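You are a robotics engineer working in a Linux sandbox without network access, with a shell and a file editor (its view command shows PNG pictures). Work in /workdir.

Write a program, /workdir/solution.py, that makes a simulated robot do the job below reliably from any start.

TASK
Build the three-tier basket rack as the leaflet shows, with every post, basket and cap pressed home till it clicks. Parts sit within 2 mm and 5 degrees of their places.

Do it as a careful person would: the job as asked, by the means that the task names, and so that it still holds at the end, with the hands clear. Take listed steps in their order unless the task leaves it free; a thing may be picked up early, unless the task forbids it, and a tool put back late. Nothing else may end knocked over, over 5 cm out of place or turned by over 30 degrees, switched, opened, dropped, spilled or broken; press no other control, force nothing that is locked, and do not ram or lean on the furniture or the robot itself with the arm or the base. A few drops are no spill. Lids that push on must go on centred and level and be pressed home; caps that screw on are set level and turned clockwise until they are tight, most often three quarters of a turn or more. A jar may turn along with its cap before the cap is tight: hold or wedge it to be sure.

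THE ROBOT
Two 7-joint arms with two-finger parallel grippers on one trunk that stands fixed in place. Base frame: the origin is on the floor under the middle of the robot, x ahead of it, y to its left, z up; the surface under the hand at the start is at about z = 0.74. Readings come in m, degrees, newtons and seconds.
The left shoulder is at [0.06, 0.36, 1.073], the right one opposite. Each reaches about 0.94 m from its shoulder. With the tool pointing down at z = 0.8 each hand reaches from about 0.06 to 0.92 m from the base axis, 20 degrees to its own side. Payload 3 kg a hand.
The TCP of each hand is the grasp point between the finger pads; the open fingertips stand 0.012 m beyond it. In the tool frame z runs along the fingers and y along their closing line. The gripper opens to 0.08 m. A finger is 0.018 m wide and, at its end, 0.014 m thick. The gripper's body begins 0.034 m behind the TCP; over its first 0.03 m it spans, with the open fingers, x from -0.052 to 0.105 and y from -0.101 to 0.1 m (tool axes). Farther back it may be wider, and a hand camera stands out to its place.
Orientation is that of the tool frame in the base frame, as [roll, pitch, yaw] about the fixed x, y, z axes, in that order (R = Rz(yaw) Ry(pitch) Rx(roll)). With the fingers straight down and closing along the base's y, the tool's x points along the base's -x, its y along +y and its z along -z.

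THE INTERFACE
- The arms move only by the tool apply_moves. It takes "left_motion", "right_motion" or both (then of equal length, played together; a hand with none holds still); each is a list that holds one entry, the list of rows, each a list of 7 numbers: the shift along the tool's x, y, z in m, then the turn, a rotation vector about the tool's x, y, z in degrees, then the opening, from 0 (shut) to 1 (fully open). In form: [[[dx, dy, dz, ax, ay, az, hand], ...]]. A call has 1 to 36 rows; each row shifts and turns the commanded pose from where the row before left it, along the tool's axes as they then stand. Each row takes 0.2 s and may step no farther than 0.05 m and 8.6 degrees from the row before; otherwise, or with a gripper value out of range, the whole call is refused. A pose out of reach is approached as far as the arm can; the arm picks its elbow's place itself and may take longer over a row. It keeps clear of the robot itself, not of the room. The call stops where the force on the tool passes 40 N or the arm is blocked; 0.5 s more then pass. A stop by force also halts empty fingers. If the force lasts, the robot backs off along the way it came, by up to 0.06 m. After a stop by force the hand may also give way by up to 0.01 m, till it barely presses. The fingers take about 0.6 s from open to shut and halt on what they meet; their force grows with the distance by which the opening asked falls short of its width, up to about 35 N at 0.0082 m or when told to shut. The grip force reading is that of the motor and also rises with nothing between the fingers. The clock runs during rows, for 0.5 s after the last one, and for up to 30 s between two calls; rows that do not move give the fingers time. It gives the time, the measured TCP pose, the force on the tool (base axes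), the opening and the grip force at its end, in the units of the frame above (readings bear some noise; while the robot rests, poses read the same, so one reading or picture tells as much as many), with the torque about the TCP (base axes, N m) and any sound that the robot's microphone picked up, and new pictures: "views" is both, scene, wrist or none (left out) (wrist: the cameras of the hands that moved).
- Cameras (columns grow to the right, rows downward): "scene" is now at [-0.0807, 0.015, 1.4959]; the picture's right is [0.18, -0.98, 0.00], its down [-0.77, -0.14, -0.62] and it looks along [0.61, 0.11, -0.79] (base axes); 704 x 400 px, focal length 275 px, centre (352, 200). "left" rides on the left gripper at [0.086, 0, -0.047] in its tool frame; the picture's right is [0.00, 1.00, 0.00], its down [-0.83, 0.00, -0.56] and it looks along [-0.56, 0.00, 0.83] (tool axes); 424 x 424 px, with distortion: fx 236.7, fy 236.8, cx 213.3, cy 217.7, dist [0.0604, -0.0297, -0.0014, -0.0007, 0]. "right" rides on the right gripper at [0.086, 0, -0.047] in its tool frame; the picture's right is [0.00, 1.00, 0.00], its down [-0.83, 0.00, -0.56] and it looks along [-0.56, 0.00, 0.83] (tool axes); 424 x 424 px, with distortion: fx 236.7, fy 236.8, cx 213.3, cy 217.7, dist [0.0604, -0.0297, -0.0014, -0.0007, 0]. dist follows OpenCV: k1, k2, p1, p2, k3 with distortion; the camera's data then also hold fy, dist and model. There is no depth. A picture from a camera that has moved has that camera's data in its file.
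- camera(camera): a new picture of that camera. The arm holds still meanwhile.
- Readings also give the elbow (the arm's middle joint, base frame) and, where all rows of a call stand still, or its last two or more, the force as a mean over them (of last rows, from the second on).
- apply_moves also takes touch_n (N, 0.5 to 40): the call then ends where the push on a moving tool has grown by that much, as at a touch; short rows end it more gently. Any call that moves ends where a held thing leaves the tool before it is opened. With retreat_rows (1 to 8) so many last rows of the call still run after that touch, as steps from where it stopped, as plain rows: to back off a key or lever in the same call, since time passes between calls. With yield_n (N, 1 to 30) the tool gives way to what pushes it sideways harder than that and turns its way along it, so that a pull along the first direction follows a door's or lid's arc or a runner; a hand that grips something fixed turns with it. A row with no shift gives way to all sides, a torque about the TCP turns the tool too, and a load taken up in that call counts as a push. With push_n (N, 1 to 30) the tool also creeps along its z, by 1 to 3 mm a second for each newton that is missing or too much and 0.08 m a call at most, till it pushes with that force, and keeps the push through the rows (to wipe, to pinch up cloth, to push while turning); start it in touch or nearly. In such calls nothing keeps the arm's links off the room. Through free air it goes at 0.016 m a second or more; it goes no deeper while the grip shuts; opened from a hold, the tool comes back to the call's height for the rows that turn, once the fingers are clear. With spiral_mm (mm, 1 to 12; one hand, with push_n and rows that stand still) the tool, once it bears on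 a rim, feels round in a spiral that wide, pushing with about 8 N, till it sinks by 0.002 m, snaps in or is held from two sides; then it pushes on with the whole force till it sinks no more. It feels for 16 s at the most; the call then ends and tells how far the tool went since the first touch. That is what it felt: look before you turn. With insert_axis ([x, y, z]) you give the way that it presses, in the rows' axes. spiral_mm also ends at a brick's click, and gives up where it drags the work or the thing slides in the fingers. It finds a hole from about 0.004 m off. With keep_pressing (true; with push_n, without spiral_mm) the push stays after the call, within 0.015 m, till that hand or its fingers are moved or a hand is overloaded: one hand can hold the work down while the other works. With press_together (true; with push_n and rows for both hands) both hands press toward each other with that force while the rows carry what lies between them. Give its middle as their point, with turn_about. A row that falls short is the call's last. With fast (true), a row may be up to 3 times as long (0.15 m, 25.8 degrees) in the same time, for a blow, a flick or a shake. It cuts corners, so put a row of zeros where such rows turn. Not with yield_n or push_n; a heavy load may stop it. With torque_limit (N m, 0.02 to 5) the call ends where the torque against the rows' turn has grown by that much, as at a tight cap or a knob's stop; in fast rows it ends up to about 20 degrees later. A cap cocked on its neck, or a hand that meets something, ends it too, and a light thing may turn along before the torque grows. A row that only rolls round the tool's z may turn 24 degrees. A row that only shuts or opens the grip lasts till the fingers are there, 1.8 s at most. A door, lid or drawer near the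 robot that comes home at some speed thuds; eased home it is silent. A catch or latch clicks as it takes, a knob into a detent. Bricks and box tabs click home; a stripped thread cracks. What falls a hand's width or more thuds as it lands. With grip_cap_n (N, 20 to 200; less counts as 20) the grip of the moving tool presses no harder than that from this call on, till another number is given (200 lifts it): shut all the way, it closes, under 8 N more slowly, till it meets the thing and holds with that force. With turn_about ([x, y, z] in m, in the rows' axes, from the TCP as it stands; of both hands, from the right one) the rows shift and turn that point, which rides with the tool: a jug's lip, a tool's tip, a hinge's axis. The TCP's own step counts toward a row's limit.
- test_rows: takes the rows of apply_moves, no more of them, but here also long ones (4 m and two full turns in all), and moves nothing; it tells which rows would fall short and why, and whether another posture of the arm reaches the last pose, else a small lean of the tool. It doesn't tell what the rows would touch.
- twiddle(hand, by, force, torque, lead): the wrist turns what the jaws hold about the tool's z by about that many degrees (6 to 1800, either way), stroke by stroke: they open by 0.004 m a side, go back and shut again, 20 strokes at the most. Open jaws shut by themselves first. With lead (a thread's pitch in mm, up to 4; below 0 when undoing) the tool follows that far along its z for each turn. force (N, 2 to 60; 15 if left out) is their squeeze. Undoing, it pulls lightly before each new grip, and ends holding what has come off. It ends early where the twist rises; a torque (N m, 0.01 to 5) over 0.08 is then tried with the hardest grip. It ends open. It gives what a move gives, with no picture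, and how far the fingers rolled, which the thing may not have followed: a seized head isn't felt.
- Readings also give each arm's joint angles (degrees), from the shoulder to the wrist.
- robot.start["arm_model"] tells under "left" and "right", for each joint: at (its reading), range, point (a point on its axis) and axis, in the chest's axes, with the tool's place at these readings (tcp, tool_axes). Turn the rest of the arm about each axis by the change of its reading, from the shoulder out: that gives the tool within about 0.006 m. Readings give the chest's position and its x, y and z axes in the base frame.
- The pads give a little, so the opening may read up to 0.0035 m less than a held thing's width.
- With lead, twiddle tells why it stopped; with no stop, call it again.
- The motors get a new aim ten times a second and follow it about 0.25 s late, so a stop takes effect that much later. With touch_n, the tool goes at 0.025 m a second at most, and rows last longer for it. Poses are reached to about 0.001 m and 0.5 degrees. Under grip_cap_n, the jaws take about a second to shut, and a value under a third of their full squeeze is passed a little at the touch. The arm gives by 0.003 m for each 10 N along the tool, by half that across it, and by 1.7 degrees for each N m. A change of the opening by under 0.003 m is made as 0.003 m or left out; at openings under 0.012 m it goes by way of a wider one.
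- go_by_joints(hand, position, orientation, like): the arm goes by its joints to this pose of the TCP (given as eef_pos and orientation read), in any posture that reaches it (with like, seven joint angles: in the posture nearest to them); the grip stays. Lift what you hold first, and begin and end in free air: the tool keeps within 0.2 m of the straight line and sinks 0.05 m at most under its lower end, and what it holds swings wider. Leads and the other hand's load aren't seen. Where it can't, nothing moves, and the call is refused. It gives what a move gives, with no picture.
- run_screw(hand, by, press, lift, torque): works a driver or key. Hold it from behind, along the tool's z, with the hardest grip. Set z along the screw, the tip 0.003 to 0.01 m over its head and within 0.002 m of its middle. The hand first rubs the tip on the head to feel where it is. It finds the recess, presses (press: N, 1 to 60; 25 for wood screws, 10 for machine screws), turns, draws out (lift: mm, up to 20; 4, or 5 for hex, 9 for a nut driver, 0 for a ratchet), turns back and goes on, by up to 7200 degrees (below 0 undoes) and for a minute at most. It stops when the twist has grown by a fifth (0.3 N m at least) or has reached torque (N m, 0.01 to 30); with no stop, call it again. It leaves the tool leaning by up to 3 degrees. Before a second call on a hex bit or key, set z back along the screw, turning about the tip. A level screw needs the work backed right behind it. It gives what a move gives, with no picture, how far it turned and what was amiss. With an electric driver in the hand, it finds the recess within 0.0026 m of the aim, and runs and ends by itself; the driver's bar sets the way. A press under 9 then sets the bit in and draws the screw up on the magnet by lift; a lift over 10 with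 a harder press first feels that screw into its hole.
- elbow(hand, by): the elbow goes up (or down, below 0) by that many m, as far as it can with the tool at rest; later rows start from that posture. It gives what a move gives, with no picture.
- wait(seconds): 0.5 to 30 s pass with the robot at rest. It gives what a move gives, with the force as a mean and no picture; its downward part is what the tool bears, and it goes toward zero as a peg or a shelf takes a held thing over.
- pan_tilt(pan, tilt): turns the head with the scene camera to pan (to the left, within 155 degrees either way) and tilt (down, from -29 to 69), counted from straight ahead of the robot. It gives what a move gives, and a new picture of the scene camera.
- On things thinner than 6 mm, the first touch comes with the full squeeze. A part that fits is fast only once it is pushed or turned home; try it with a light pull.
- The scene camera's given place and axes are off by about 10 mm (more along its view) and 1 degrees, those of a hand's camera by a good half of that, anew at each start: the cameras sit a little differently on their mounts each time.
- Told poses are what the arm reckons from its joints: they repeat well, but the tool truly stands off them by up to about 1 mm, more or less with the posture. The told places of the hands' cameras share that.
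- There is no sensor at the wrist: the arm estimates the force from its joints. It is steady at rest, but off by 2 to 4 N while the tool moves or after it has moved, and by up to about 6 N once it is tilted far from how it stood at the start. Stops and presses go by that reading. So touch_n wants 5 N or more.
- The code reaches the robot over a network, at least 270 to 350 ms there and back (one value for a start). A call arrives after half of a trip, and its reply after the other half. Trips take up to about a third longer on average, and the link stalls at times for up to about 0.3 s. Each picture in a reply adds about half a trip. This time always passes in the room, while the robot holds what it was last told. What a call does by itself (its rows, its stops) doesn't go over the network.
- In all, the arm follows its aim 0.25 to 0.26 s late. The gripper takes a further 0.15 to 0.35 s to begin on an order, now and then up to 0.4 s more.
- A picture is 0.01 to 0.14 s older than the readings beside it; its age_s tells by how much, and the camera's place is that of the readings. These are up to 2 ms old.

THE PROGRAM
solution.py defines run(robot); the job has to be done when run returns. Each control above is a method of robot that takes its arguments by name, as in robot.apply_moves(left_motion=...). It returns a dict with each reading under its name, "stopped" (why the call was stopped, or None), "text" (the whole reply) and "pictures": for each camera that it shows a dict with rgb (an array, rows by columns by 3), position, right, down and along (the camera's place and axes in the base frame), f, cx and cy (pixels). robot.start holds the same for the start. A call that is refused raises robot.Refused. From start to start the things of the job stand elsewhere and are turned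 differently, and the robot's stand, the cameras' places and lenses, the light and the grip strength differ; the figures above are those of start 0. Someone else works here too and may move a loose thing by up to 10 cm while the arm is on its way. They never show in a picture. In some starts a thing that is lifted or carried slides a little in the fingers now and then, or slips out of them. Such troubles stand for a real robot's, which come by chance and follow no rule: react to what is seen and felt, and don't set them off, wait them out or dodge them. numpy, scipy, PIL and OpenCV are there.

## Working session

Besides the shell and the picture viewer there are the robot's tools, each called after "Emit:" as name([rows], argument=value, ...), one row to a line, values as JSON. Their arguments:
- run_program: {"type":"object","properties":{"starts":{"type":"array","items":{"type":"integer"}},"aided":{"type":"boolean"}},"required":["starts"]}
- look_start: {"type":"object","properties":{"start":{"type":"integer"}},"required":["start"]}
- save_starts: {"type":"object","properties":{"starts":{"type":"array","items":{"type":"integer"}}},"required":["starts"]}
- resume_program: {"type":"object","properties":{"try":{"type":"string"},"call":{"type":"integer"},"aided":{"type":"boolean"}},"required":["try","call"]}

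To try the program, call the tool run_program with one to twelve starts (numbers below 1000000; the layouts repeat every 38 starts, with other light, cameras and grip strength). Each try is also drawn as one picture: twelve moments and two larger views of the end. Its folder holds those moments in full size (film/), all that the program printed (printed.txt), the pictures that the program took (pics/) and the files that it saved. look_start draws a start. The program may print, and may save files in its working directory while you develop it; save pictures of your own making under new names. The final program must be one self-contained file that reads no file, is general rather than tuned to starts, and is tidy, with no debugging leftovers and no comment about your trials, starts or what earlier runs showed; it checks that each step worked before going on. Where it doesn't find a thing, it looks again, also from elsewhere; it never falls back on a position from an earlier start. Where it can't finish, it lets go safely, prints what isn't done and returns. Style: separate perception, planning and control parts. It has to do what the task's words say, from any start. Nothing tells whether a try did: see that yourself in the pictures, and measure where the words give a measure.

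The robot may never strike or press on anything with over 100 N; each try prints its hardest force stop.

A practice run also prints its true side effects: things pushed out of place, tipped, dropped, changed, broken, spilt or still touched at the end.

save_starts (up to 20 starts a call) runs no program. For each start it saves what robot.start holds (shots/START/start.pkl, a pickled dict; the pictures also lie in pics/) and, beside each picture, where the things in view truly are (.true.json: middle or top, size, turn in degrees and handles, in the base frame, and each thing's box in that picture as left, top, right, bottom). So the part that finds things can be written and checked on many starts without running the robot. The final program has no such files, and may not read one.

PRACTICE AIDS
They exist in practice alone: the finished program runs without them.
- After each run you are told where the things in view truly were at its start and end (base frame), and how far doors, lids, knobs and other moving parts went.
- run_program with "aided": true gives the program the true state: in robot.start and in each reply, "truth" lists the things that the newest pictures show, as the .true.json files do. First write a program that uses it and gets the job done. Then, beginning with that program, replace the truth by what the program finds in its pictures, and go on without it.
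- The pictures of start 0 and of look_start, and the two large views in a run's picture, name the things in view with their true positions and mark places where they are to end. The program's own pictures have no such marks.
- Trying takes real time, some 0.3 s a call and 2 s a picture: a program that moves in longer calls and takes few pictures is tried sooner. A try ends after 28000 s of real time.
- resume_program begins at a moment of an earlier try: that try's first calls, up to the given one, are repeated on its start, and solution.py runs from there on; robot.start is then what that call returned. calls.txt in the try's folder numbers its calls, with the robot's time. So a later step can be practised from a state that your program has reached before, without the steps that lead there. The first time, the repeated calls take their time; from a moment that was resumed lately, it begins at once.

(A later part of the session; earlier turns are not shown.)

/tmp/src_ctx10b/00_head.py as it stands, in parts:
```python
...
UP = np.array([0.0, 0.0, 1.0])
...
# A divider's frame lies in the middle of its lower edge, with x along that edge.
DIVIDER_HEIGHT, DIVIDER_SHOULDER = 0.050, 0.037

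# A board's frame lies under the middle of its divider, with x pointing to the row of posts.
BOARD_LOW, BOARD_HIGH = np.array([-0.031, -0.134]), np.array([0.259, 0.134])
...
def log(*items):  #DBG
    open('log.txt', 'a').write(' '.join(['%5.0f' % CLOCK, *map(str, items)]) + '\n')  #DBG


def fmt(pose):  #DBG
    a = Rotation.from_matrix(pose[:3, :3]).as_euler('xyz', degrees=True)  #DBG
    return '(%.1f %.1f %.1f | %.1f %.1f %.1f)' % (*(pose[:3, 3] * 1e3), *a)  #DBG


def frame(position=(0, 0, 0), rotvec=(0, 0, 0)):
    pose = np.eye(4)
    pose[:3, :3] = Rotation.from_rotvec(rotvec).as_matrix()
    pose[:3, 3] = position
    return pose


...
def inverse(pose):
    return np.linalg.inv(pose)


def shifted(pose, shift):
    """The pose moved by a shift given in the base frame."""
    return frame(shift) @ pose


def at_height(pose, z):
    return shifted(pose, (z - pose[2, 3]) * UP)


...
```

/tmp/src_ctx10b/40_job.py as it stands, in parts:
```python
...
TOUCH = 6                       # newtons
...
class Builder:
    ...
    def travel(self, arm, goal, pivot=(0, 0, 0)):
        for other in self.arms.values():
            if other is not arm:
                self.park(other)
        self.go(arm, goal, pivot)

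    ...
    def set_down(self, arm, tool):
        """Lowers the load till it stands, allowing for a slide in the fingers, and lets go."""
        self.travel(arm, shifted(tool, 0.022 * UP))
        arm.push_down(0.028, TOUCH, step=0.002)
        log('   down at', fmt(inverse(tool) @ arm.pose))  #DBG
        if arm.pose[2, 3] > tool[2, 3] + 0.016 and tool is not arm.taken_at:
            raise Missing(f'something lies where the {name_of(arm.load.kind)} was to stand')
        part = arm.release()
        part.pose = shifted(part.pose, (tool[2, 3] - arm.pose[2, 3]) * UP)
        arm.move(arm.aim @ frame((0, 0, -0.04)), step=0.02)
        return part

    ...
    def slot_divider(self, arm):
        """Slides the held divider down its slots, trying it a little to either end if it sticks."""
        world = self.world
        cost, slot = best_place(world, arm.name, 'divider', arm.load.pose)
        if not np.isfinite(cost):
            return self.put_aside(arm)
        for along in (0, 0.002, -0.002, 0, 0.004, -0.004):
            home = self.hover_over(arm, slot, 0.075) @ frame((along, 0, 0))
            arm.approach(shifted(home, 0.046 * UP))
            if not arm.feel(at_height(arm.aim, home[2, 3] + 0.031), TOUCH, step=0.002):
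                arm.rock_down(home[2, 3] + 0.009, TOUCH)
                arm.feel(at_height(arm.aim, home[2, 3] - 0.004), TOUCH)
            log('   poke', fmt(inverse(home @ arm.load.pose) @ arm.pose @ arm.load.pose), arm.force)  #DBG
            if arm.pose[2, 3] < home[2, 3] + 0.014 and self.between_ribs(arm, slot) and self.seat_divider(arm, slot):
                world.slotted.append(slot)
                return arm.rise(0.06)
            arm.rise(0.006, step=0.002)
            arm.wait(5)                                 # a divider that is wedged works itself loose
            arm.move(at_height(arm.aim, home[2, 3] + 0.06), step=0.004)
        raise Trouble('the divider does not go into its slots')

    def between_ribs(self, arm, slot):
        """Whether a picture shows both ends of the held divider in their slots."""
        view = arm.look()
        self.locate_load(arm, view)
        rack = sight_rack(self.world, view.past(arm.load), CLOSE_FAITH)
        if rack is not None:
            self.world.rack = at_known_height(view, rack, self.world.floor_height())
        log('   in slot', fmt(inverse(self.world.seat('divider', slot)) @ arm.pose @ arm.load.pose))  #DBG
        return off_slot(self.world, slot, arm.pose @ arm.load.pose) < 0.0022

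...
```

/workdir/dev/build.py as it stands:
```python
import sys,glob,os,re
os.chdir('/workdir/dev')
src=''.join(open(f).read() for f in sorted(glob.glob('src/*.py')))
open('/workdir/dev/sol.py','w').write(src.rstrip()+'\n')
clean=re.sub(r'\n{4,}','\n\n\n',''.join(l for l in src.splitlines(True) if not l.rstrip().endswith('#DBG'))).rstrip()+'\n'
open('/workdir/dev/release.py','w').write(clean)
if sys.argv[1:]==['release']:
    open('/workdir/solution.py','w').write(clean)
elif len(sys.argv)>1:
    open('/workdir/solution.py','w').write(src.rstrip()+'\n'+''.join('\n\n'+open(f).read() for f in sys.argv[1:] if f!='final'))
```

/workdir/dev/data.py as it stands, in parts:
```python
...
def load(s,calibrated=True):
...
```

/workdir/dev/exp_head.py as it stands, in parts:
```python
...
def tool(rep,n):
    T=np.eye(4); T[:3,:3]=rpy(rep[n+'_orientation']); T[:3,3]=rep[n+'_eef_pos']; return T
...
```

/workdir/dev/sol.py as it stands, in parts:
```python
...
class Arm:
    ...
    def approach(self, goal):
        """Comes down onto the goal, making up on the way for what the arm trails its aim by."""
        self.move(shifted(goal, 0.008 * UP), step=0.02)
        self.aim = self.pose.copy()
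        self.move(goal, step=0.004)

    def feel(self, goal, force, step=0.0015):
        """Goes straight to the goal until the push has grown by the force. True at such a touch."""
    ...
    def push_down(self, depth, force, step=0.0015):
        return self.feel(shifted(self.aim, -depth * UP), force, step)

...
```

```bash
cd /workdir/dev; cp -r src /tmp/src_ctx11a; ./pe <<'EOF'
sub('40_job.py','''        """Slides the held divider down its slots, trying it a little to either end if it sticks."""''','''        """Slides the held divider down its slots, and tries it a little to either end if it sticks."""''',1)
sub('40_job.py','''            arm.approach(shifted(home, 0.046 * UP))
            if not arm.feel(at_height(arm.aim, home[2, 3] + 0.031), TOUCH, step=0.002):
''','''            if self.enter_slot(arm, home, SLOT_DEPTH):
''',1)
sub('40_job.py','''    def between_ribs(self, arm, slot):''','''    def enter_slot(self, arm, home, depth):
        """Gets the held divider's edge into a slot of this depth, trying to either side. True once it is in."""
        for across in (0, 0.0013, -0.0013):
            arm.approach(shifted(home @ frame((0, across, 0)), (depth + 0.0115) * UP))
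            if not arm.feel(at_height(arm.aim, home[2, 3] + depth - 0.0035), TOUCH, step=0.002):
                return True
            log('   mouth', fmt(inverse(home @ arm.load.pose) @ arm.pose @ arm.load.pose), arm.force)  #DBG
        return False

    def between_ribs(self, arm, slot):''',1)
sub('40_job.py','''        self.travel(arm, shifted(tool, 0.022 * UP))
        arm.push_down(0.028, TOUCH, step=0.002)
''','''        self.travel(arm, shifted(tool, 0.022 * UP))
        if arm.load.kind == 'divider' and tool is arm.taken_at:
            self.enter_slot(arm, tool, HOLDER_DEPTH)
        arm.feel(at_height(arm.aim, tool[2, 3] - 0.006), TOUCH, step=0.002)
''',1)
sub('00_head.py','''DIVIDER_HEIGHT, DIVIDER_SHOULDER = 0.050, 0.037
''','''DIVIDER_HEIGHT, DIVIDER_SHOULDER = 0.050, 0.037
SLOT_DEPTH, HOLDER_DEPTH = 0.0345, 0.013                # how far it sinks between the ribs, and into its holder
''',1)
EOF
grep -n "taken_at" src/*.py; cat dry.py | head -120
```

```text
src/30_arm.py:24:        self.taken_at = None                            # the tool's pose when it picked that part up
src/30_arm.py:195:        self.taken_at = self.pose.copy()
src/40_job.py:349:            taker.load.pose, taker.taken_at = between_the_pads(taker.load), None
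src/40_job.py:362:        if arm.load.kind in SPIGOTS or arm.taken_at is None:
src/40_job.py:365:        if tool is None and arm.taken_at is None:
src/40_job.py:368:            tool = arm.taken_at
src/40_job.py:374:        if may_topple or (part.kind == 'divider' and tool is not arm.taken_at):
src/40_job.py:382:        if arm.load.kind == 'divider' and tool is arm.taken_at:
src/40_job.py:386:        if arm.pose[2, 3] > tool[2, 3] + 0.016 and tool is not arm.taken_at:
"""Kinematic dry run of planning + control on the true layouts."""
from data import *
import re, sol, io, contextlib, traceback
from multiprocessing import Pool
class Fake:
    class Refused(Exception): pass
    def __init__(s):
        s.p={'left':tool_pose((.5,.265,1.04)),'right':tool_pose((.61,-.185,1.02))}; s.g={'left':.08,'right':.08}; s.t=0; s.w={'left':0,'right':0}
        s.start=s.rep(); s.hook=None
    def rep(s):
        r={'stopped':None,'clock':s.t,'text':'','pictures':{}}
        for n in s.p:
            r[n+'_eef_pos']=s.p[n][:3,3].copy(); r[n+'_orientation']=Rotation.from_matrix(s.p[n][:3,:3]).as_euler('xyz',degrees=True); r[n+'_finger_gap']=max(s.g[n],s.w[n]); r[n+'_ft_force']=[0,0,0]; r[n+'_joint angles']=[0]*7; r[n+'_elbow']=SHOULDERS[n]+.3*UP
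        return r
    def test_rows(s,**k): return {'text':''}
    def apply_moves(s,left_motion=None,right_motion=None,**k):
        n='left' if left_motion else 'right'; rows=(left_motion or right_motion)[0]; assert 1<=len(rows)<=36
        for r in rows:
            assert np.linalg.norm(r[:3])<=.05 and np.linalg.norm(r[3:6])<=8.6 and 0<=r[6]<=1,r
            s.p[n]=s.p[n]@frame(r[:3],np.radians(r[3:6])); s.g[n]=r[6]*.08; s.t+=.2; s.hook(n,k)
        s.t+=.9
        return s.rep()
class NoView:
    def past(s,l): return s
def true_world(s,rng):
    w=World(); T=truth(s); divs=[t for t in T if 'divider' in t['name']]
    w.boards=[level_frame((*t['centre'][:2],.749),wrap(t['yaw']+90,180)) for t in divs]
    mid=np.mean([b[:3,3] for b in w.boards],0); w.front_edge=mid[0]-.10
    w.scenery=block((mid[0]+.405,mid[1]-.15,.74),(mid[0]+.43,mid[1]+.2,1.0),.025)
    g=plane_grid(MAP_LOW,MAP_HIGH,MAP_STEP); w.bare=(g[...,0]>w.front_edge)&(g[...,1]<mid[1]+.5)&((g[...,0]<mid[0]+.2)|(g[...,1]<mid[1]+.42))&(g[...,0]<mid[0]+.38)
    for t in T:
        n=t['name']; c=np.array(t['centre'])
        if 'divider' in n: w.loose.append(Part('divider',level_frame((*c[:2],.749),t['yaw'])))
        elif 'basket' in n: k=n.split()[-2]; w.loose.append(Part(k,level_frame((*c[:2],.751),t['yaw'])))
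        elif 'post' in n: w.loose.append(Part('post',frame((*c[:2],.749))))
        elif 'cap' in n:
            a=rng.uniform(0,6.28); tl=np.radians(t['tilt']); w.loose.append(Part('cap',centred('cap',c,np.array([np.sin(tl)*np.cos(a),np.sin(tl)*np.sin(a),np.cos(tl)]))))
    while len(w.parts('cap'))<4:
        p=np.array([mid[0]+rng.uniform(-.08,.05),mid[1]+rng.uniform(-.45,0),0]); p[2]=w.ground(p)
        if np.linalg.norm(w.obstacles()[:,:2]-p[:2],axis=1).min()>.035: w.loose.append(Part('cap',frame(p)))
    return w
RIM=lambda L:sum(abs(float(x))<6 for x in re.findall(r'pick (?:blue|pink|yellow).*\n.*?(-?[0-9]+)\. *\]',L))
def one(s):
    os.makedirs(f'/tmp/dry/{s}',exist_ok=True); os.chdir(f'/tmp/dry/{s}'); open('log.txt','w')
    R=Fake(); B=Builder(R); B.world=true_world(s,np.random.default_rng(s)); B.surveyed=True; worst={'room':(1,''),'reach':(1,''),'arms':(1,'')}; cur=[None]
    def hook(n,k):
        a=B.arms[n]; p=R.p[n]; where=f'{n} t={R.t:.0f} {B.world.next_kind()}'
        worst['reach']=min(worst['reach'],(round(float(reach_margin(n,p)),3),where))
        if p[2,3]<1.08 and 'touch_n' not in k:
            near=[q for q in B.world.loose if np.linalg.norm(q.middle-p[:3,3])<.03 or (q.kind in('post','divider') and np.linalg.norm(q.middle-p[:3,3])<.05) or (q.kind in COLOURS and footprint_distance(q.pose,p[:3,3])<.001)]
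            pts=B.world.obstacles(near); worst['room']=min(worst['room'],(round(float(box_distance(hand_boxes(.03)[2:],p,pts)),3),where))
        o=R.p['left' if n=='right' else 'right']; worst['arms']=min(worst['arms'],(round(box_distance(hand_boxes(.03)[2:],p,transform(o,np.vstack([block(*b,.03) for b in hand_boxes(.03)[2:]]))),3),where))
    R.hook=hook
    for a in B.arms.values():
        a.look=lambda:NoView()
        def pd(depth,force,step=0,a=a):
            if force==TOUCH: a.feel(shifted(a.aim,-.022*UP),6)
            elif force==10: a.feel(shifted(a.aim,-.020*UP),6)
            else: a.clicks+=1
        a.push_down=pd
        def grip(part,width,a=a): R.w[a.name]=width; return Arm.grip(a,part,width)
        a.grip=grip
        def rel(a=a):
            p=Arm.release(a); R.w[a.name]=0; cur[0]=p
            if p.kind=='cap' and tilt_of(p.pose)<35: p.pose=frame((*p.middle[:2],B.world.ground(p.middle)))
            return p
        a.release=rel
    def locate(part,views): part.inspected=True
    B.locate=locate; B.take_stock=lambda:setattr(B,"surveyed",True); B.locate_rack=lambda v,as_seen=False:True; B.between_ribs=lambda a,s:True; B.feel_for_socket=lambda a,h,m:Builder.feel_for_socket(B,a,h,m)+.005; B.locate_load=lambda a,v:None
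    def survey(): B.surveyed=True
    def ident():
        B.world.spots=[]; B.world.put(settled(B.world,cur[0]))
    B.identify_spots=ident
    B.survey=survey
    f=io.StringIO(); t=time.time()
    with contextlib.redirect_stdout(f):
        try: B.build(); B.finish()
        except Exception: print(traceback.format_exc()[-700:])
    L=open('log.txt').read()
    return f"{s} left {len(B.world.left_to_do())} sim {R.t:.0f} aside {L.count('put aside')} ho {L.count('hand over')} raised {L.count('raised')} rim {RIM(L)} {' | '.join('%s %.3f %s'%(k,*v) for k,v in worst.items() if v[0]<(.029 if k=='arms' else .007))} {sorted(set(f.getvalue().splitlines()))[:3] if 'File' not in f.getvalue() else f.getvalue()}"
if __name__=='__main__':
    for r in Pool(2).imap(one,[int(a) for a in sys.argv[1:]] or range(38)): print(r,flush=True)
```

```bash
cd /workdir/dev; ./py -W ignore dry.py 4 2 ; python3 build.py final; python3 lint.py
```

```text
4 left 0 sim 745 aside 5 ho 0 raised 0 rim 1 room 0.005 left t=26 blue | reach 0.004 right t=697 divider []
2 left 0 sim 587 aside 0 ho 0 raised 0 rim 0  []
unused []
unused local basket_grasps {'world'}
3056 lines; 0 over 120; max 120
```

Emit:
run_program(starts=[384,422,429,441,443,452,455,425,431,437,449,424])

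```text
start 384: the program ran to its end; ended at 1187 s after 782 calls; force stops 0; side effects: none; picture: runs/052_start384/film.png
truly, at the start (base frame, m): footed blue basket middle [0.459, -0.002, 0.767], turned -1.0 degrees; white basket divider middle [0.332, 0.255, 0.774], turned -90.0 degrees; white basket divider middle [0.332, -0.355, 0.774], turned -90.0 degrees; pink basket middle [0.529, 0.289, 0.772], turned 94.0 degrees; yellow basket middle [0.561, -0.229, 0.772], turned -79.0 degrees; grey post middle [0.39, 0.345, 0.793], turned 90.0 degrees; grey post middle [0.39, 0.285, 0.793], turned 90.0 degrees; grey post middle [0.39, 0.225, 0.793], turned 90.0 degrees; grey post middle [0.39, 0.165, 0.793], turned 90.0 degrees; grey post middle [0.39, -0.265, 0.793], turned 90.0 degrees; grey post middle [0.39, -0.325, 0.793], turned 90.0 degrees; grey post middle [0.39, -0.385, 0.793], turned 90.0 degrees; grey post middle [0.39, -0.445, 0.793], turned 90.0 degrees; grey dome cap middle [0.347, 0.405, 0.752], turned 3.0 degrees; grey dome cap middle [0.298, 0.108, 0.752], turned 28.0 degrees; grey dome cap middle [0.309, -0.132, 0.752], turned -67.0 degrees
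truly, at the end (base frame, m): footed blue basket middle [0.363, -0.044, 0.767], turned -92.0 degrees; white basket divider middle [0.365, -0.01, 0.952], turned -2.0 degrees; white basket divider middle [0.361, -0.078, 0.952], turned 178.0 degrees; pink basket middle [0.363, -0.044, 0.859], turned -92.0 degrees; yellow basket middle [0.363, -0.044, 0.947], turned -92.0 degrees; grey post middle [0.304, 0.062, 0.914], turned 68.0 degrees; grey post middle [0.304, 0.062, 0.826], turned 114.0 degrees; grey post middle [0.428, 0.058, 0.914], turned 68.0 degrees; grey post middle [0.298, -0.146, 0.914], turned 109.0 degrees; grey post middle [0.298, -0.146, 0.826], turned 153.0 degrees; grey dome cap middle [0.304, 0.062, 0.972], turned -124.0 degrees; grey dome cap middle [0.428, 0.058, 0.972], turned -54.0 degrees; grey dome cap middle [0.422, -0.15, 0.972], turned -34.0 degrees; grey dome cap middle [0.298, -0.146, 0.972], turned -63.0 degrees; yellow basket board middle [0.447, -0.355, 0.751], turned -90.0 degrees; pink basket board middle [0.445, 0.255, 0.751], turned -90.0 degrees
Trying again: the left arm fell short of its goal.
Trying again: the left arm fell short of its goal.
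Trying again: the left arm fell short of its goal.
The rack is built.

start 422: the program ran to its end; ended at 1559 s after 1060 calls; force stops 0; side effects: none; picture: runs/052_start422/film.png
truly, at the start (base frame, m): footed blue basket middle [0.459, -0.002, 0.767], turned -1.0 degrees; white basket divider middle [0.332, 0.255, 0.774], turned -90.0 degrees; white basket divider middle [0.332, -0.355, 0.774], turned -90.0 degrees; pink basket middle [0.529, 0.289, 0.772], turned 94.0 degrees; yellow basket middle [0.561, -0.229, 0.772], turned -79.0 degrees; grey post middle [0.39, 0.345, 0.793], turned 90.0 degrees; grey post middle [0.39, 0.285, 0.793], turned 90.0 degrees; grey post middle [0.39, 0.225, 0.793], turned 90.0 degrees; grey post middle [0.39, 0.165, 0.793], turned 90.0 degrees; grey post middle [0.39, -0.265, 0.793], turned 90.0 degrees; grey post middle [0.39, -0.325, 0.793], turned 90.0 degrees; grey post middle [0.39, -0.385, 0.793], turned 90.0 degrees; grey post middle [0.39, -0.445, 0.793], turned 90.0 degrees; grey dome cap middle [0.347, 0.405, 0.752], turned 3.0 degrees; grey dome cap middle [0.298, 0.108, 0.752], turned 28.0 degrees; grey dome cap middle [0.309, -0.132, 0.752], turned -67.0 degrees
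truly, at the end (base frame, m): footed blue basket middle [0.372, -0.046, 0.767], turned 90.0 degrees; white basket divider middle [0.332, 0.255, 0.774], turned -90.0 degrees; white basket divider middle [0.371, -0.08, 0.952], turned 180.0 degrees; pink basket middle [0.372, -0.046, 0.859], turned -90.0 degrees; yellow basket middle [0.372, -0.046, 0.947], turned -90.0 degrees; grey post middle [0.311, 0.058, 0.914], turned 68.0 degrees; grey post middle [0.311, 0.058, 0.826], turned 114.0 degrees; grey post middle [0.309, -0.15, 0.914], turned 110.0 degrees; grey post middle [0.309, -0.15, 0.826], turned 154.0 degrees; grey dome cap middle [0.311, 0.058, 0.972], turned -123.0 degrees; grey dome cap middle [0.435, 0.057, 0.972], turned -55.0 degrees; grey dome cap middle [0.433, -0.151, 0.972], turned -46.0 degrees; grey dome cap middle [0.309, -0.15, 0.972], turned 147.0 degrees; yellow basket board middle [0.445, -0.355, 0.751], turned -90.0 degrees; pink basket board middle [0.445, 0.255, 0.751], turned -90.0 degrees; dish cloth middle [0.416, 0.594, 0.74], its own corners [[0.288, 0.724, 0.741], [0.284, 0.475, 0.741], [0.537, 0.468, 0.741], [0.541, 0.718, 0.741]], 100% lying open
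Trying again: the fingers missed the cap.
Trying again: the left arm fell short of its goal.
Trying again: the left arm fell short of its goal.
Trying again: the left arm fell short of its goal.
Trying again: the left arm fell short of its goal.
Trying again: the left arm fell short of its goal.
Trying again: the left arm fell short of its goal.
Trying again: the left arm fell short of its goal.
Trying again: the left arm fell short of its goal.
Trying again: the left arm fell short of its goal.
Not done: divider.

start 429: the program ran to its end; ended at 1025 s after 641 calls; force stops 0; side effects: none; picture: runs/052_start429/film.png
truly, at the start (base frame, m): footed blue basket middle [0.473, -0.006, 0.767], turned -170.0 degrees; white basket divider middle [0.4, 0.289, 0.774], turned -92.0 degrees; white basket divider middle [0.382, -0.305, 0.774], turned -90.0 degrees; pink basket middle [0.616, 0.302, 0.772], turned 140.0 degrees; yellow basket middle [0.635, -0.345, 0.772], turned 130.0 degrees; grey post middle [0.461, 0.377, 0.793], turned 88.0 degrees; grey post middle [0.459, 0.317, 0.793], turned 88.0 degrees; grey post middle [0.457, 0.257, 0.793], turned 88.0 degrees; grey post middle [0.455, 0.197, 0.793], turned 88.0 degrees; grey post middle [0.44, -0.215, 0.793], turned 90.0 degrees; grey post middle [0.44, -0.275, 0.793], turned 90.0 degrees; grey post middle [0.44, -0.335, 0.793], turned 90.0 degrees; grey post middle [0.44, -0.395, 0.793], turned 90.0 degrees; grey dome cap middle [0.404, 0.394, 0.761], turned 88.0 degrees; grey dome cap middle [0.306, 0.252, 0.751], turned -76.0 degrees; grey dome cap middle [0.433, -0.116, 0.751], turned -146.0 degrees
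truly, at the end (base frame, m): footed blue basket middle [0.601, -0.01, 0.767], turned 89.0 degrees; white basket divider middle [0.602, 0.024, 0.952], turned -1.0 degrees; white basket divider middle [0.601, -0.044, 0.952], turned 179.0 degrees; pink basket middle [0.601, -0.01, 0.859], turned 89.0 degrees; yellow basket middle [0.601, -0.01, 0.947], turned -91.0 degrees; grey post middle [0.542, 0.096, 0.826], turned 112.0 degrees; grey post middle [0.542, 0.096, 0.914], turned 67.0 degrees; grey post middle [0.666, 0.093, 0.914], turned 37.0 degrees; grey post middle [0.66, -0.115, 0.826], turned 154.0 degrees; grey post middle [0.536, -0.112, 0.914], turned 108.0 degrees; grey post middle [0.66, -0.115, 0.914], turned 153.0 degrees; grey post middle [0.536, -0.112, 0.826], turned 154.0 degrees; grey dome cap middle [0.666, 0.093, 0.972], turned 36.0 degrees; grey dome cap middle [0.542, 0.096, 0.972], turned -115.0 degrees; grey dome cap middle [0.536, -0.112, 0.972], turned 172.0 degrees; grey dome cap middle [0.66, -0.115, 0.972], turned -66.0 degrees
The rack is built.

start 441: the program ran to its end; ended at 932 s after 565 calls; force stops 0; side effects: none; picture: runs/052_start441/film.png
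truly, at the start (base frame, m): footed blue basket middle [0.705, 0.076, 0.767], turned -13.0 degrees; white basket divider middle [0.655, 0.347, 0.774], turned -87.0 degrees; white basket divider middle [0.63, -0.262, 0.774], turned -91.0 degrees; pink basket middle [0.855, 0.332, 0.772], turned 92.0 degrees; yellow basket middle [0.89, -0.23, 0.772], turned 2.0 degrees; grey post middle [0.708, 0.44, 0.793], turned 93.0 degrees; grey post middle [0.711, 0.38, 0.793], turned 93.0 degrees; grey post middle [0.714, 0.32, 0.793], turned 93.0 degrees; grey post middle [0.717, 0.26, 0.793], turned 93.0 degrees; grey post middle [0.689, -0.173, 0.793], turned 89.0 degrees; grey post middle [0.688, -0.233, 0.793], turned 89.0 degrees; grey post middle [0.687, -0.293, 0.793], turned 89.0 degrees; grey post middle [0.687, -0.353, 0.793], turned 89.0 degrees; grey dome cap middle [0.589, 0.478, 0.752], turned 130.0 degrees; grey dome cap middle [0.587, 0.364, 0.752], turned 161.0 degrees; grey dome cap middle [0.666, -0.059, 0.752], turned 41.0 degrees
truly, at the end (base frame, m): footed blue basket middle [0.668, 0.052, 0.767], turned -92.0 degrees; white basket divider middle [0.67, 0.086, 0.952], turned -1.0 degrees; pink basket middle [0.668, 0.052, 0.859], turned 88.0 degrees; yellow basket middle [0.668, 0.052, 0.947], turned -92.0 degrees; grey post middle [0.609, 0.158, 0.914], turned 70.0 degrees; grey post middle [0.733, 0.154, 0.914], turned 101.0 degrees; grey post middle [0.609, 0.158, 0.826], turned 101.0 degrees; grey post middle [0.727, -0.054, 0.826], turned 152.0 degrees; grey post middle [0.603, -0.05, 0.914], turned 108.0 degrees; grey post middle [0.727, -0.054, 0.914], turned 152.0 degrees; grey post middle [0.603, -0.05, 0.826], turned 152.0 degrees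; grey dome cap middle [0.733, 0.154, 0.972], turned 107.0 degrees; grey dome cap middle [0.609, 0.158, 0.972], turned 145.0 degrees; grey dome cap middle [0.603, -0.05, 0.972], turned 103.0 degrees
The rack is built.

start 443: the program ran to its end; ended at 1081 s after 668 calls; force stops 0; side effects: none; picture: runs/052_start443/film.png
truly, at the start (base frame, m): footed blue basket middle [0.61, 0.025, 0.767], turned -161.0 degrees; white basket divider middle [0.561, 0.364, 0.774], turned -96.0 degrees; white basket divider middle [0.538, -0.261, 0.774], turned -88.0 degrees; pink basket middle [0.775, 0.32, 0.772], turned -55.0 degrees; yellow basket middle [0.779, -0.303, 0.772], turned -11.0 degrees; grey post middle [0.628, 0.448, 0.793], turned 84.0 degrees; grey post middle [0.622, 0.388, 0.793], turned 84.0 degrees; grey post middle [0.616, 0.328, 0.793], turned 84.0 degrees; grey post middle [0.61, 0.268, 0.793], turned 84.0 degrees; grey post middle [0.593, -0.169, 0.793], turned 92.0 degrees; grey post middle [0.595, -0.229, 0.793], turned 92.0 degrees; grey post middle [0.597, -0.289, 0.793], turned 92.0 degrees; grey post middle [0.599, -0.349, 0.793], turned 92.0 degrees; grey dome cap middle [0.583, 0.534, 0.752], turned 93.0 degrees; grey dome cap middle [0.485, 0.453, 0.752], turned 59.0 degrees; grey dome cap middle [0.467, -0.156, 0.752], turned 171.0 degrees
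truly, at the end (base frame, m): footed blue basket middle [0.672, 0.037, 0.767], turned -92.0 degrees; white basket divider middle [0.673, 0.071, 0.952], turned -1.0 degrees; white basket divider middle [0.672, 0.003, 0.952], turned 178.0 degrees; pink basket middle [0.672, 0.037, 0.859], turned -92.0 degrees; yellow basket middle [0.672, 0.037, 0.947], turned -92.0 degrees; grey post middle [0.613, 0.143, 0.914], turned 62.0 degrees; grey post middle [0.737, 0.139, 0.914], turned 32.0 degrees; grey post middle [0.613, 0.142, 0.826], turned 33.0 degrees; grey post middle [0.731, -0.069, 0.826], turned 155.0 degrees; grey post middle [0.607, -0.065, 0.826], turned 140.0 degrees; grey post middle [0.607, -0.065, 0.914], turned 110.0 degrees; grey post middle [0.731, -0.069, 0.914], turned 155.0 degrees; grey dome cap middle [0.607, -0.065, 0.972], turned -50.0 degrees; grey dome cap middle [0.737, 0.139, 0.972], turned 37.0 degrees; grey dome cap middle [0.613, 0.142, 0.972], turned 108.0 degrees; grey dome cap middle [0.731, -0.069, 0.972], turned 105.0 degrees
The rack is built.

start 452: the program ran to its end; ended at 1470 s after 928 calls; force stops 0; side effects: none; picture: runs/052_start452/film.png
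truly, at the start (base frame, m): footed blue basket middle [0.805, 0.056, 0.767], turned -173.0 degrees; white basket divider middle [0.639, 0.377, 0.774], turned -93.0 degrees; white basket divider middle [0.636, -0.248, 0.774], turned -91.0 degrees; pink basket middle [0.858, 0.295, 0.772], turned 174.0 degrees; yellow basket middle [0.877, -0.212, 0.772], turned -46.0 degrees; grey post middle [0.702, 0.464, 0.793], turned 87.0 degrees; grey post middle [0.699, 0.404, 0.793], turned 87.0 degrees; grey post middle [0.695, 0.344, 0.793], turned 87.0 degrees; grey post middle [0.692, 0.284, 0.793], turned 87.0 degrees; grey post middle [0.695, -0.159, 0.793], turned 89.0 degrees; grey post middle [0.694, -0.219, 0.793], turned 89.0 degrees; grey post middle [0.693, -0.279, 0.793], turned 89.0 degrees; grey post middle [0.693, -0.339, 0.793], turned 89.0 degrees; grey dome cap middle [0.585, 0.46, 0.752], turned 126.0 degrees; grey dome cap middle [0.634, 0.207, 0.752], turned 120.0 degrees; grey dome cap middle [0.619, -0.036, 0.752], turned -116.0 degrees
truly, at the end (base frame, m): footed blue basket middle [0.666, 0.054, 0.767], turned -90.0 degrees; white basket divider middle [0.666, 0.089, 0.952], turned 0.0 degrees; white basket divider middle [0.665, 0.02, 0.952], turned 180.0 degrees; pink basket middle [0.666, 0.054, 0.859], turned -91.0 degrees; yellow basket middle [0.666, 0.054, 0.947], turned -91.0 degrees; grey post middle [0.604, 0.159, 0.914], turned 66.0 degrees; grey post middle [0.728, 0.158, 0.914], turned 37.0 degrees; grey post middle [0.604, 0.159, 0.826], turned 36.0 degrees; grey post middle [0.727, -0.05, 0.826], turned 106.0 degrees; grey post middle [0.603, -0.049, 0.914], turned 109.0 degrees; grey post middle [0.727, -0.05, 0.914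], turned 154.0 degrees; grey post middle [0.603, -0.049, 0.826], turned 154.0 degrees; grey dome cap middle [0.728, 0.158, 0.972], turned 121.0 degrees; grey dome cap middle [0.727, -0.05, 0.972], turned 78.0 degrees; grey dome cap middle [0.603, -0.049, 0.972], turned -82.0 degrees; grey dome cap middle [0.604, 0.159, 0.972], turned -105.0 degrees
Trying again: the fingers missed the cap.
Trying again: the blue basket slipped out of the fingers.
Trying again: the post slipped out of the fingers.
The rack is built.

start 455: the program ran to its end; ended at 1076 s after 655 calls; force stops 0; side effects: none; picture: runs/052_start455/film.png
truly, at the start (base frame, m): footed blue basket middle [0.738, 0.014, 0.767], turned -24.0 degrees; white basket divider middle [0.632, 0.305, 0.774], turned -90.0 degrees; white basket divider middle [0.647, -0.322, 0.774], turned -89.0 degrees; pink basket middle [0.865, 0.313, 0.772], turned 135.0 degrees; yellow basket middle [0.86, -0.259, 0.772], turned -72.0 degrees; grey post middle [0.69, 0.395, 0.793], turned 90.0 degrees; grey post middle [0.69, 0.335, 0.793], turned 90.0 degrees; grey post middle [0.69, 0.275, 0.793], turned 90.0 degrees; grey post middle [0.69, 0.215, 0.793], turned 90.0 degrees; grey post middle [0.704, -0.231, 0.793], turned 91.0 degrees; grey post middle [0.705, -0.291, 0.793], turned 91.0 degrees; grey post middle [0.705, -0.351, 0.793], turned 91.0 degrees; grey post middle [0.706, -0.411, 0.793], turned 91.0 degrees; grey dome cap middle [0.656, 0.484, 0.752], turned 169.0 degrees; grey dome cap middle [0.595, 0.155, 0.752], turned 92.0 degrees; grey dome cap middle [0.606, -0.156, 0.752], turned 134.0 degrees
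truly, at the end (base frame, m): footed blue basket middle [0.68, -0.015, 0.767], turned -92.0 degrees; white basket divider middle [0.682, 0.019, 0.952], turned -2.0 degrees; pink basket middle [0.68, -0.015, 0.859], turned 88.0 degrees; yellow basket middle [0.68, -0.015, 0.947], turned -92.0 degrees; grey post middle [0.622, 0.092, 0.914], turned 68.0 degrees; grey post middle [0.746, 0.087, 0.914], turned 113.0 degrees; grey post middle [0.622, 0.092, 0.826], turned 112.0 degrees; grey post middle [0.738, -0.121, 0.826], turned 153.0 degrees; grey post middle [0.614, -0.116, 0.914], turned 108.0 degrees; grey post middle [0.738, -0.121, 0.914], turned 153.0 degrees; grey post middle [0.614, -0.116, 0.826], turned 153.0 degrees; grey dome cap middle [0.746, 0.087, 0.972], turned 25.0 degrees; grey dome cap middle [0.738, -0.121, 0.972], turned -104.0 degrees
The rack is built.

start 425: the program ran to its end; ended at 1119 s after 672 calls; force stops 0; side effects: none; picture: runs/052_start425/film.png
truly, at the start (base frame, m): footed blue basket middle [0.651, 0.057, 0.767], turned -136.0 degrees; white basket divider middle [0.59, 0.364, 0.774], turned -93.0 degrees; white basket divider middle [0.603, -0.267, 0.774], turned -94.0 degrees; pink basket middle [0.833, 0.317, 0.772], turned -164.0 degrees; yellow basket middle [0.825, -0.313, 0.772], turned 78.0 degrees; grey post middle [0.653, 0.45, 0.793], turned 87.0 degrees; grey post middle [0.65, 0.39, 0.793], turned 87.0 degrees; grey post middle [0.646, 0.331, 0.793], turned 87.0 degrees; grey post middle [0.643, 0.271, 0.793], turned 87.0 degrees; grey post middle [0.666, -0.181, 0.793], turned 86.0 degrees; grey post middle [0.663, -0.241, 0.793], turned 86.0 degrees; grey post middle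 [0.659, -0.301, 0.793], turned 86.0 degrees; grey post middle [0.655, -0.361, 0.793], turned 86.0 degrees; grey dome cap middle [0.537, 0.495, 0.752], turned 167.0 degrees; grey dome cap middle [0.677, 0.507, 0.751], turned -1.0 degrees; grey dome cap middle [0.672, -0.103, 0.752], turned -4.0 degrees
truly, at the end (base frame, m): footed blue basket middle [0.674, 0.035, 0.767], turned -91.0 degrees; white basket divider middle [0.676, 0.069, 0.952], turned 0.0 degrees; white basket divider middle [0.673, 0.001, 0.952], turned 180.0 degrees; pink basket middle [0.674, 0.035, 0.859], turned -91.0 degrees; yellow basket middle [0.674, 0.035, 0.947], turned 89.0 degrees; grey post middle [0.614, 0.139, 0.914], turned 66.0 degrees; grey post middle [0.614, 0.139, 0.826], turned 35.0 degrees; grey post middle [0.738, 0.138, 0.914], turned 66.0 degrees; grey post middle [0.735, -0.07, 0.826], turned 76.0 degrees; grey post middle [0.611, -0.069, 0.826], turned 76.0 degrees; grey post middle [0.611, -0.069, 0.914], turned 105.0 degrees; grey post middle [0.735, -0.07, 0.914], turned 76.0 degrees; grey dome cap middle [0.737, 0.138, 0.972], turned 148.0 degrees; grey dome cap middle [0.613, 0.139, 0.972], turned -7.0 degrees; grey dome cap middle [0.735, -0.07, 0.972], turned 135.0 degrees; grey dome cap middle [0.611, -0.069, 0.972], turned 154.0 degrees
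Trying again: the pink basket did not click.
The rack is built.

start 431: the program ran to its end; ended at 1052 s after 680 calls; force stops 0; side effects: none; picture: runs/052_start431/film.png
truly, at the start (base frame, m): footed blue basket middle [0.619, 0.011, 0.767], turned 156.0 degrees; white basket divider middle [0.495, 0.372, 0.774], turned -106.0 degrees; white basket divider middle [0.505, -0.267, 0.774], turned -87.0 degrees; pink basket middle [0.731, 0.315, 0.772], turned -99.0 degrees; yellow basket middle [0.727, -0.208, 0.772], turned 174.0 degrees; grey post middle [0.575, 0.443, 0.793], turned 74.0 degrees; grey post middle [0.559, 0.385, 0.793], turned 74.0 degrees; grey post middle [0.543, 0.327, 0.793], turned 74.0 degrees; grey post middle [0.527, 0.27, 0.793], turned 74.0 degrees; grey post middle [0.559, -0.174, 0.793], turned 93.0 degrees; grey post middle [0.562, -0.234, 0.793], turned 93.0 degrees; grey post middle [0.565, -0.294, 0.793], turned 93.0 degrees; grey post middle [0.568, -0.354, 0.793], turned 93.0 degrees; grey dome cap middle [0.542, 0.477, 0.761], turned 101.0 degrees; grey dome cap middle [0.418, 0.343, 0.752], turned 104.0 degrees; grey dome cap middle [0.523, -0.135, 0.761], turned 92.0 degrees
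truly, at the end (base frame, m): footed blue basket middle [0.66, 0.058, 0.767], turned -91.0 degrees; white basket divider middle [0.661, 0.092, 0.952], turned 0.0 degrees; white basket divider middle [0.66, 0.024, 0.952], turned 179.0 degrees; pink basket middle [0.66, 0.058, 0.859], turned 89.0 degrees; yellow basket middle [0.66, 0.058, 0.947], turned -91.0 degrees; grey post middle [0.599, 0.163, 0.914], turned 54.0 degrees; grey post middle [0.599, 0.163, 0.826], turned 24.0 degrees; grey post middle [0.723, 0.161, 0.914], turned 54.0 degrees; grey post middle [0.72, -0.047, 0.826], turned 113.0 degrees; grey post middle [0.596, -0.045, 0.914], turned 113.0 degrees; grey post middle [0.72, -0.047, 0.914], turned 142.0 degrees; grey post middle [0.596, -0.045, 0.826], turned 142.0 degrees; grey dome cap middle [0.723, 0.161, 0.972], turned 111.0 degrees; grey dome cap middle [0.599, 0.163, 0.972], turned -94.0 degrees; grey dome cap middle [0.72, -0.047, 0.972], turned 97.0 degrees; grey dome cap middle [0.596, -0.045, 0.972], turned 119.0 degrees
Trying again: the cap is not where it was.
The rack is built.

start 437: the program ran to its end; ended at 1032 s after 628 calls; force stops 0; side effects: none; picture: runs/052_start437/film.png
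truly, at the start (base frame, m): footed blue basket middle [0.633, 0.071, 0.767], turned -172.0 degrees; white basket divider middle [0.546, 0.357, 0.774], turned -92.0 degrees; white basket divider middle [0.532, -0.255, 0.774], turned -90.0 degrees; pink basket middle [0.781, 0.327, 0.772], turned 113.0 degrees; yellow basket middle [0.736, -0.285, 0.772], turned 64.0 degrees; grey post middle [0.608, 0.445, 0.793], turned 88.0 degrees; grey post middle [0.605, 0.385, 0.793], turned 88.0 degrees; grey post middle [0.602, 0.325, 0.793], turned 88.0 degrees; grey post middle [0.6, 0.265, 0.793], turned 88.0 degrees; grey post middle [0.59, -0.165, 0.793], turned 90.0 degrees; grey post middle [0.59, -0.225, 0.793], turned 90.0 degrees; grey post middle [0.59, -0.285, 0.793], turned 90.0 degrees; grey post middle [0.59, -0.345, 0.793], turned 90.0 degrees; grey dome cap middle [0.615, 0.525, 0.752], turned -61.0 degrees; grey dome cap middle [0.582, 0.226, 0.761], turned 169.0 degrees; grey dome cap middle [0.603, -0.106, 0.752], turned -150.0 degrees
truly, at the end (base frame, m): footed blue basket middle [0.674, 0.014, 0.767], turned 91.0 degrees; white basket divider middle [0.673, 0.048, 0.952], turned 1.0 degrees; white basket divider middle [0.675, -0.02, 0.952], turned -178.0 degrees; pink basket middle [0.674, 0.014, 0.859], turned 91.0 degrees; yellow basket middle [0.674, 0.014, 0.947], turned 91.0 degrees; grey post middle [0.609, 0.116, 0.914], turned 69.0 degrees; grey post middle [0.733, 0.119, 0.914], turned 114.0 degrees; grey post middle [0.609, 0.116, 0.826], turned 115.0 degrees; grey post middle [0.738, -0.089, 0.826], turned 156.0 degrees; grey post middle [0.614, -0.091, 0.826], turned 158.0 degrees; grey post middle [0.614, -0.091, 0.914],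 turned 112.0 degrees; grey post middle [0.738, -0.089, 0.914], turned 158.0 degrees; grey dome cap middle [0.614, -0.091, 0.972], turned 114.0 degrees; grey dome cap middle [0.609, 0.116, 0.972], turned -135.0 degrees; grey dome cap middle [0.733, 0.119, 0.972], turned 130.0 degrees; grey dome cap middle [0.738, -0.089, 0.972], turned 98.0 degrees
The rack is built.

start 449: the program ran to its end; ended at 1118 s after 702 calls; force stops 0; side effects: none; picture: runs/052_start449/film.png
truly, at the start (base frame, m): footed blue basket middle [0.611, 0.004, 0.767], turned 59.0 degrees; white basket divider middle [0.545, 0.312, 0.774], turned -94.0 degrees; white basket divider middle [0.534, -0.295, 0.774], turned -98.0 degrees; pink basket middle [0.74, 0.336, 0.772], turned -97.0 degrees; yellow basket middle [0.731, -0.305, 0.772], turned 77.0 degrees; grey post middle [0.609, 0.398, 0.793], turned 86.0 degrees; grey post middle [0.605, 0.339, 0.793], turned 86.0 degrees; grey post middle [0.601, 0.279, 0.793], turned 86.0 degrees; grey post middle [0.597, 0.219, 0.793], turned 86.0 degrees; grey post middle [0.605, -0.214, 0.793], turned 82.0 degrees; grey post middle [0.596, -0.273, 0.793], turned 82.0 degrees; grey post middle [0.587, -0.333, 0.793], turned 82.0 degrees; grey post middle [0.578, -0.392, 0.793], turned 82.0 degrees; grey dome cap middle [0.493, 0.399, 0.753], turned 46.0 degrees; grey dome cap middle [0.489, 0.344, 0.752], turned -177.0 degrees; grey dome cap middle [0.525, -0.185, 0.761], turned 0.0 degrees
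truly, at the end (base frame, m): footed blue basket middle [0.673, 0.0, 0.767], turned 89.0 degrees; white basket divider middle [0.674, 0.034, 0.952], turned 179.0 degrees; white basket divider middle [0.672, -0.034, 0.952], turned 179.0 degrees; pink basket middle [0.673, 0.0, 0.859], turned -91.0 degrees; yellow basket middle [0.673, 0.0, 0.947], turned 89.0 degrees; grey post middle [0.613, 0.105, 0.914], turned 65.0 degrees; grey post middle [0.613, 0.105, 0.826], turned 37.0 degrees; grey post middle [0.737, 0.103, 0.914], turned 65.0 degrees; grey post middle [0.732, -0.105, 0.826], turned 71.0 degrees; grey post middle [0.608, -0.103, 0.826], turned 71.0 degrees; grey post middle [0.608, -0.103, 0.914], turned 100.0 degrees; grey post middle [0.732, -0.105, 0.914], turned 71.0 degrees; grey dome cap middle [0.613, 0.105, 0.972], turned 64.0 degrees; grey dome cap middle [0.737, 0.103, 0.972], turned 173.0 degrees; grey dome cap middle [0.732, -0.105, 0.972], turned 19.0 degrees; grey dome cap middle [0.608, -0.103, 0.972], turned 4.0 degrees
Trying again: the divider is not where it was.
The rack is built.

start 424: the program ran to its end; ended at 1130 s after 689 calls; force stops 0; side effects: none; picture: runs/052_start424/film.png
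truly, at the start (base frame, m): footed blue basket middle [0.672, -0.058, 0.767], turned -162.0 degrees; white basket divider middle [0.482, 0.255, 0.774], turned -90.0 degrees; white basket divider middle [0.482, -0.355, 0.774], turned -90.0 degrees; pink basket middle [0.734, 0.269, 0.772], turned 48.0 degrees; yellow basket middle [0.718, -0.4, 0.772], turned -77.0 degrees; grey post middle [0.54, 0.345, 0.793], turned 90.0 degrees; grey post middle [0.54, 0.285, 0.793], turned 90.0 degrees; grey post middle [0.54, 0.225, 0.793], turned 90.0 degrees; grey post middle [0.54, 0.165, 0.793], turned 90.0 degrees; grey post middle [0.54, -0.265, 0.793], turned 90.0 degrees; grey post middle [0.54, -0.325, 0.793], turned 90.0 degrees; grey post middle [0.54, -0.385, 0.793], turned 90.0 degrees; grey post middle [0.54, -0.445, 0.793], turned 90.0 degrees; grey dome cap middle [0.437, 0.13, 0.752], turned 9.0 degrees; grey dome cap middle [0.424, 0.221, 0.753], turned -128.0 degrees; grey dome cap middle [0.461, -0.122, 0.752], turned -170.0 degrees
truly, at the end (base frame, m): footed blue basket middle [0.634, -0.06, 0.767], turned -90.0 degrees; white basket divider middle [0.635, -0.026, 0.952], turned 1.0 degrees; white basket divider middle [0.634, -0.094, 0.952], turned -180.0 degrees; pink basket middle [0.634, -0.06, 0.859], turned 90.0 degrees; yellow basket middle [0.634, -0.06, 0.947], turned -90.0 degrees; grey post middle [0.571, 0.044, 0.826], turned 115.0 degrees; grey post middle [0.571, 0.044, 0.914], turned 70.0 degrees; grey post middle [0.695, 0.044, 0.914], turned 115.0 degrees; grey post middle [0.696, -0.164, 0.826], turned 156.0 degrees; grey post middle [0.572, -0.164, 0.914], turned 110.0 degrees; grey post middle [0.696, -0.164, 0.914], turned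 155.0 degrees; grey post middle [0.572, -0.164, 0.826], turned 155.0 degrees; grey dome cap middle [0.695, 0.044, 0.972], turned -41.0 degrees; grey dome cap middle [0.571, 0.044, 0.972], turned -110.0 degrees; grey dome cap middle [0.696, -0.164, 0.972], turned -149.0 degrees; grey dome cap middle [0.572, -0.164, 0.972], turned -8.0 degrees
The rack is built.
```

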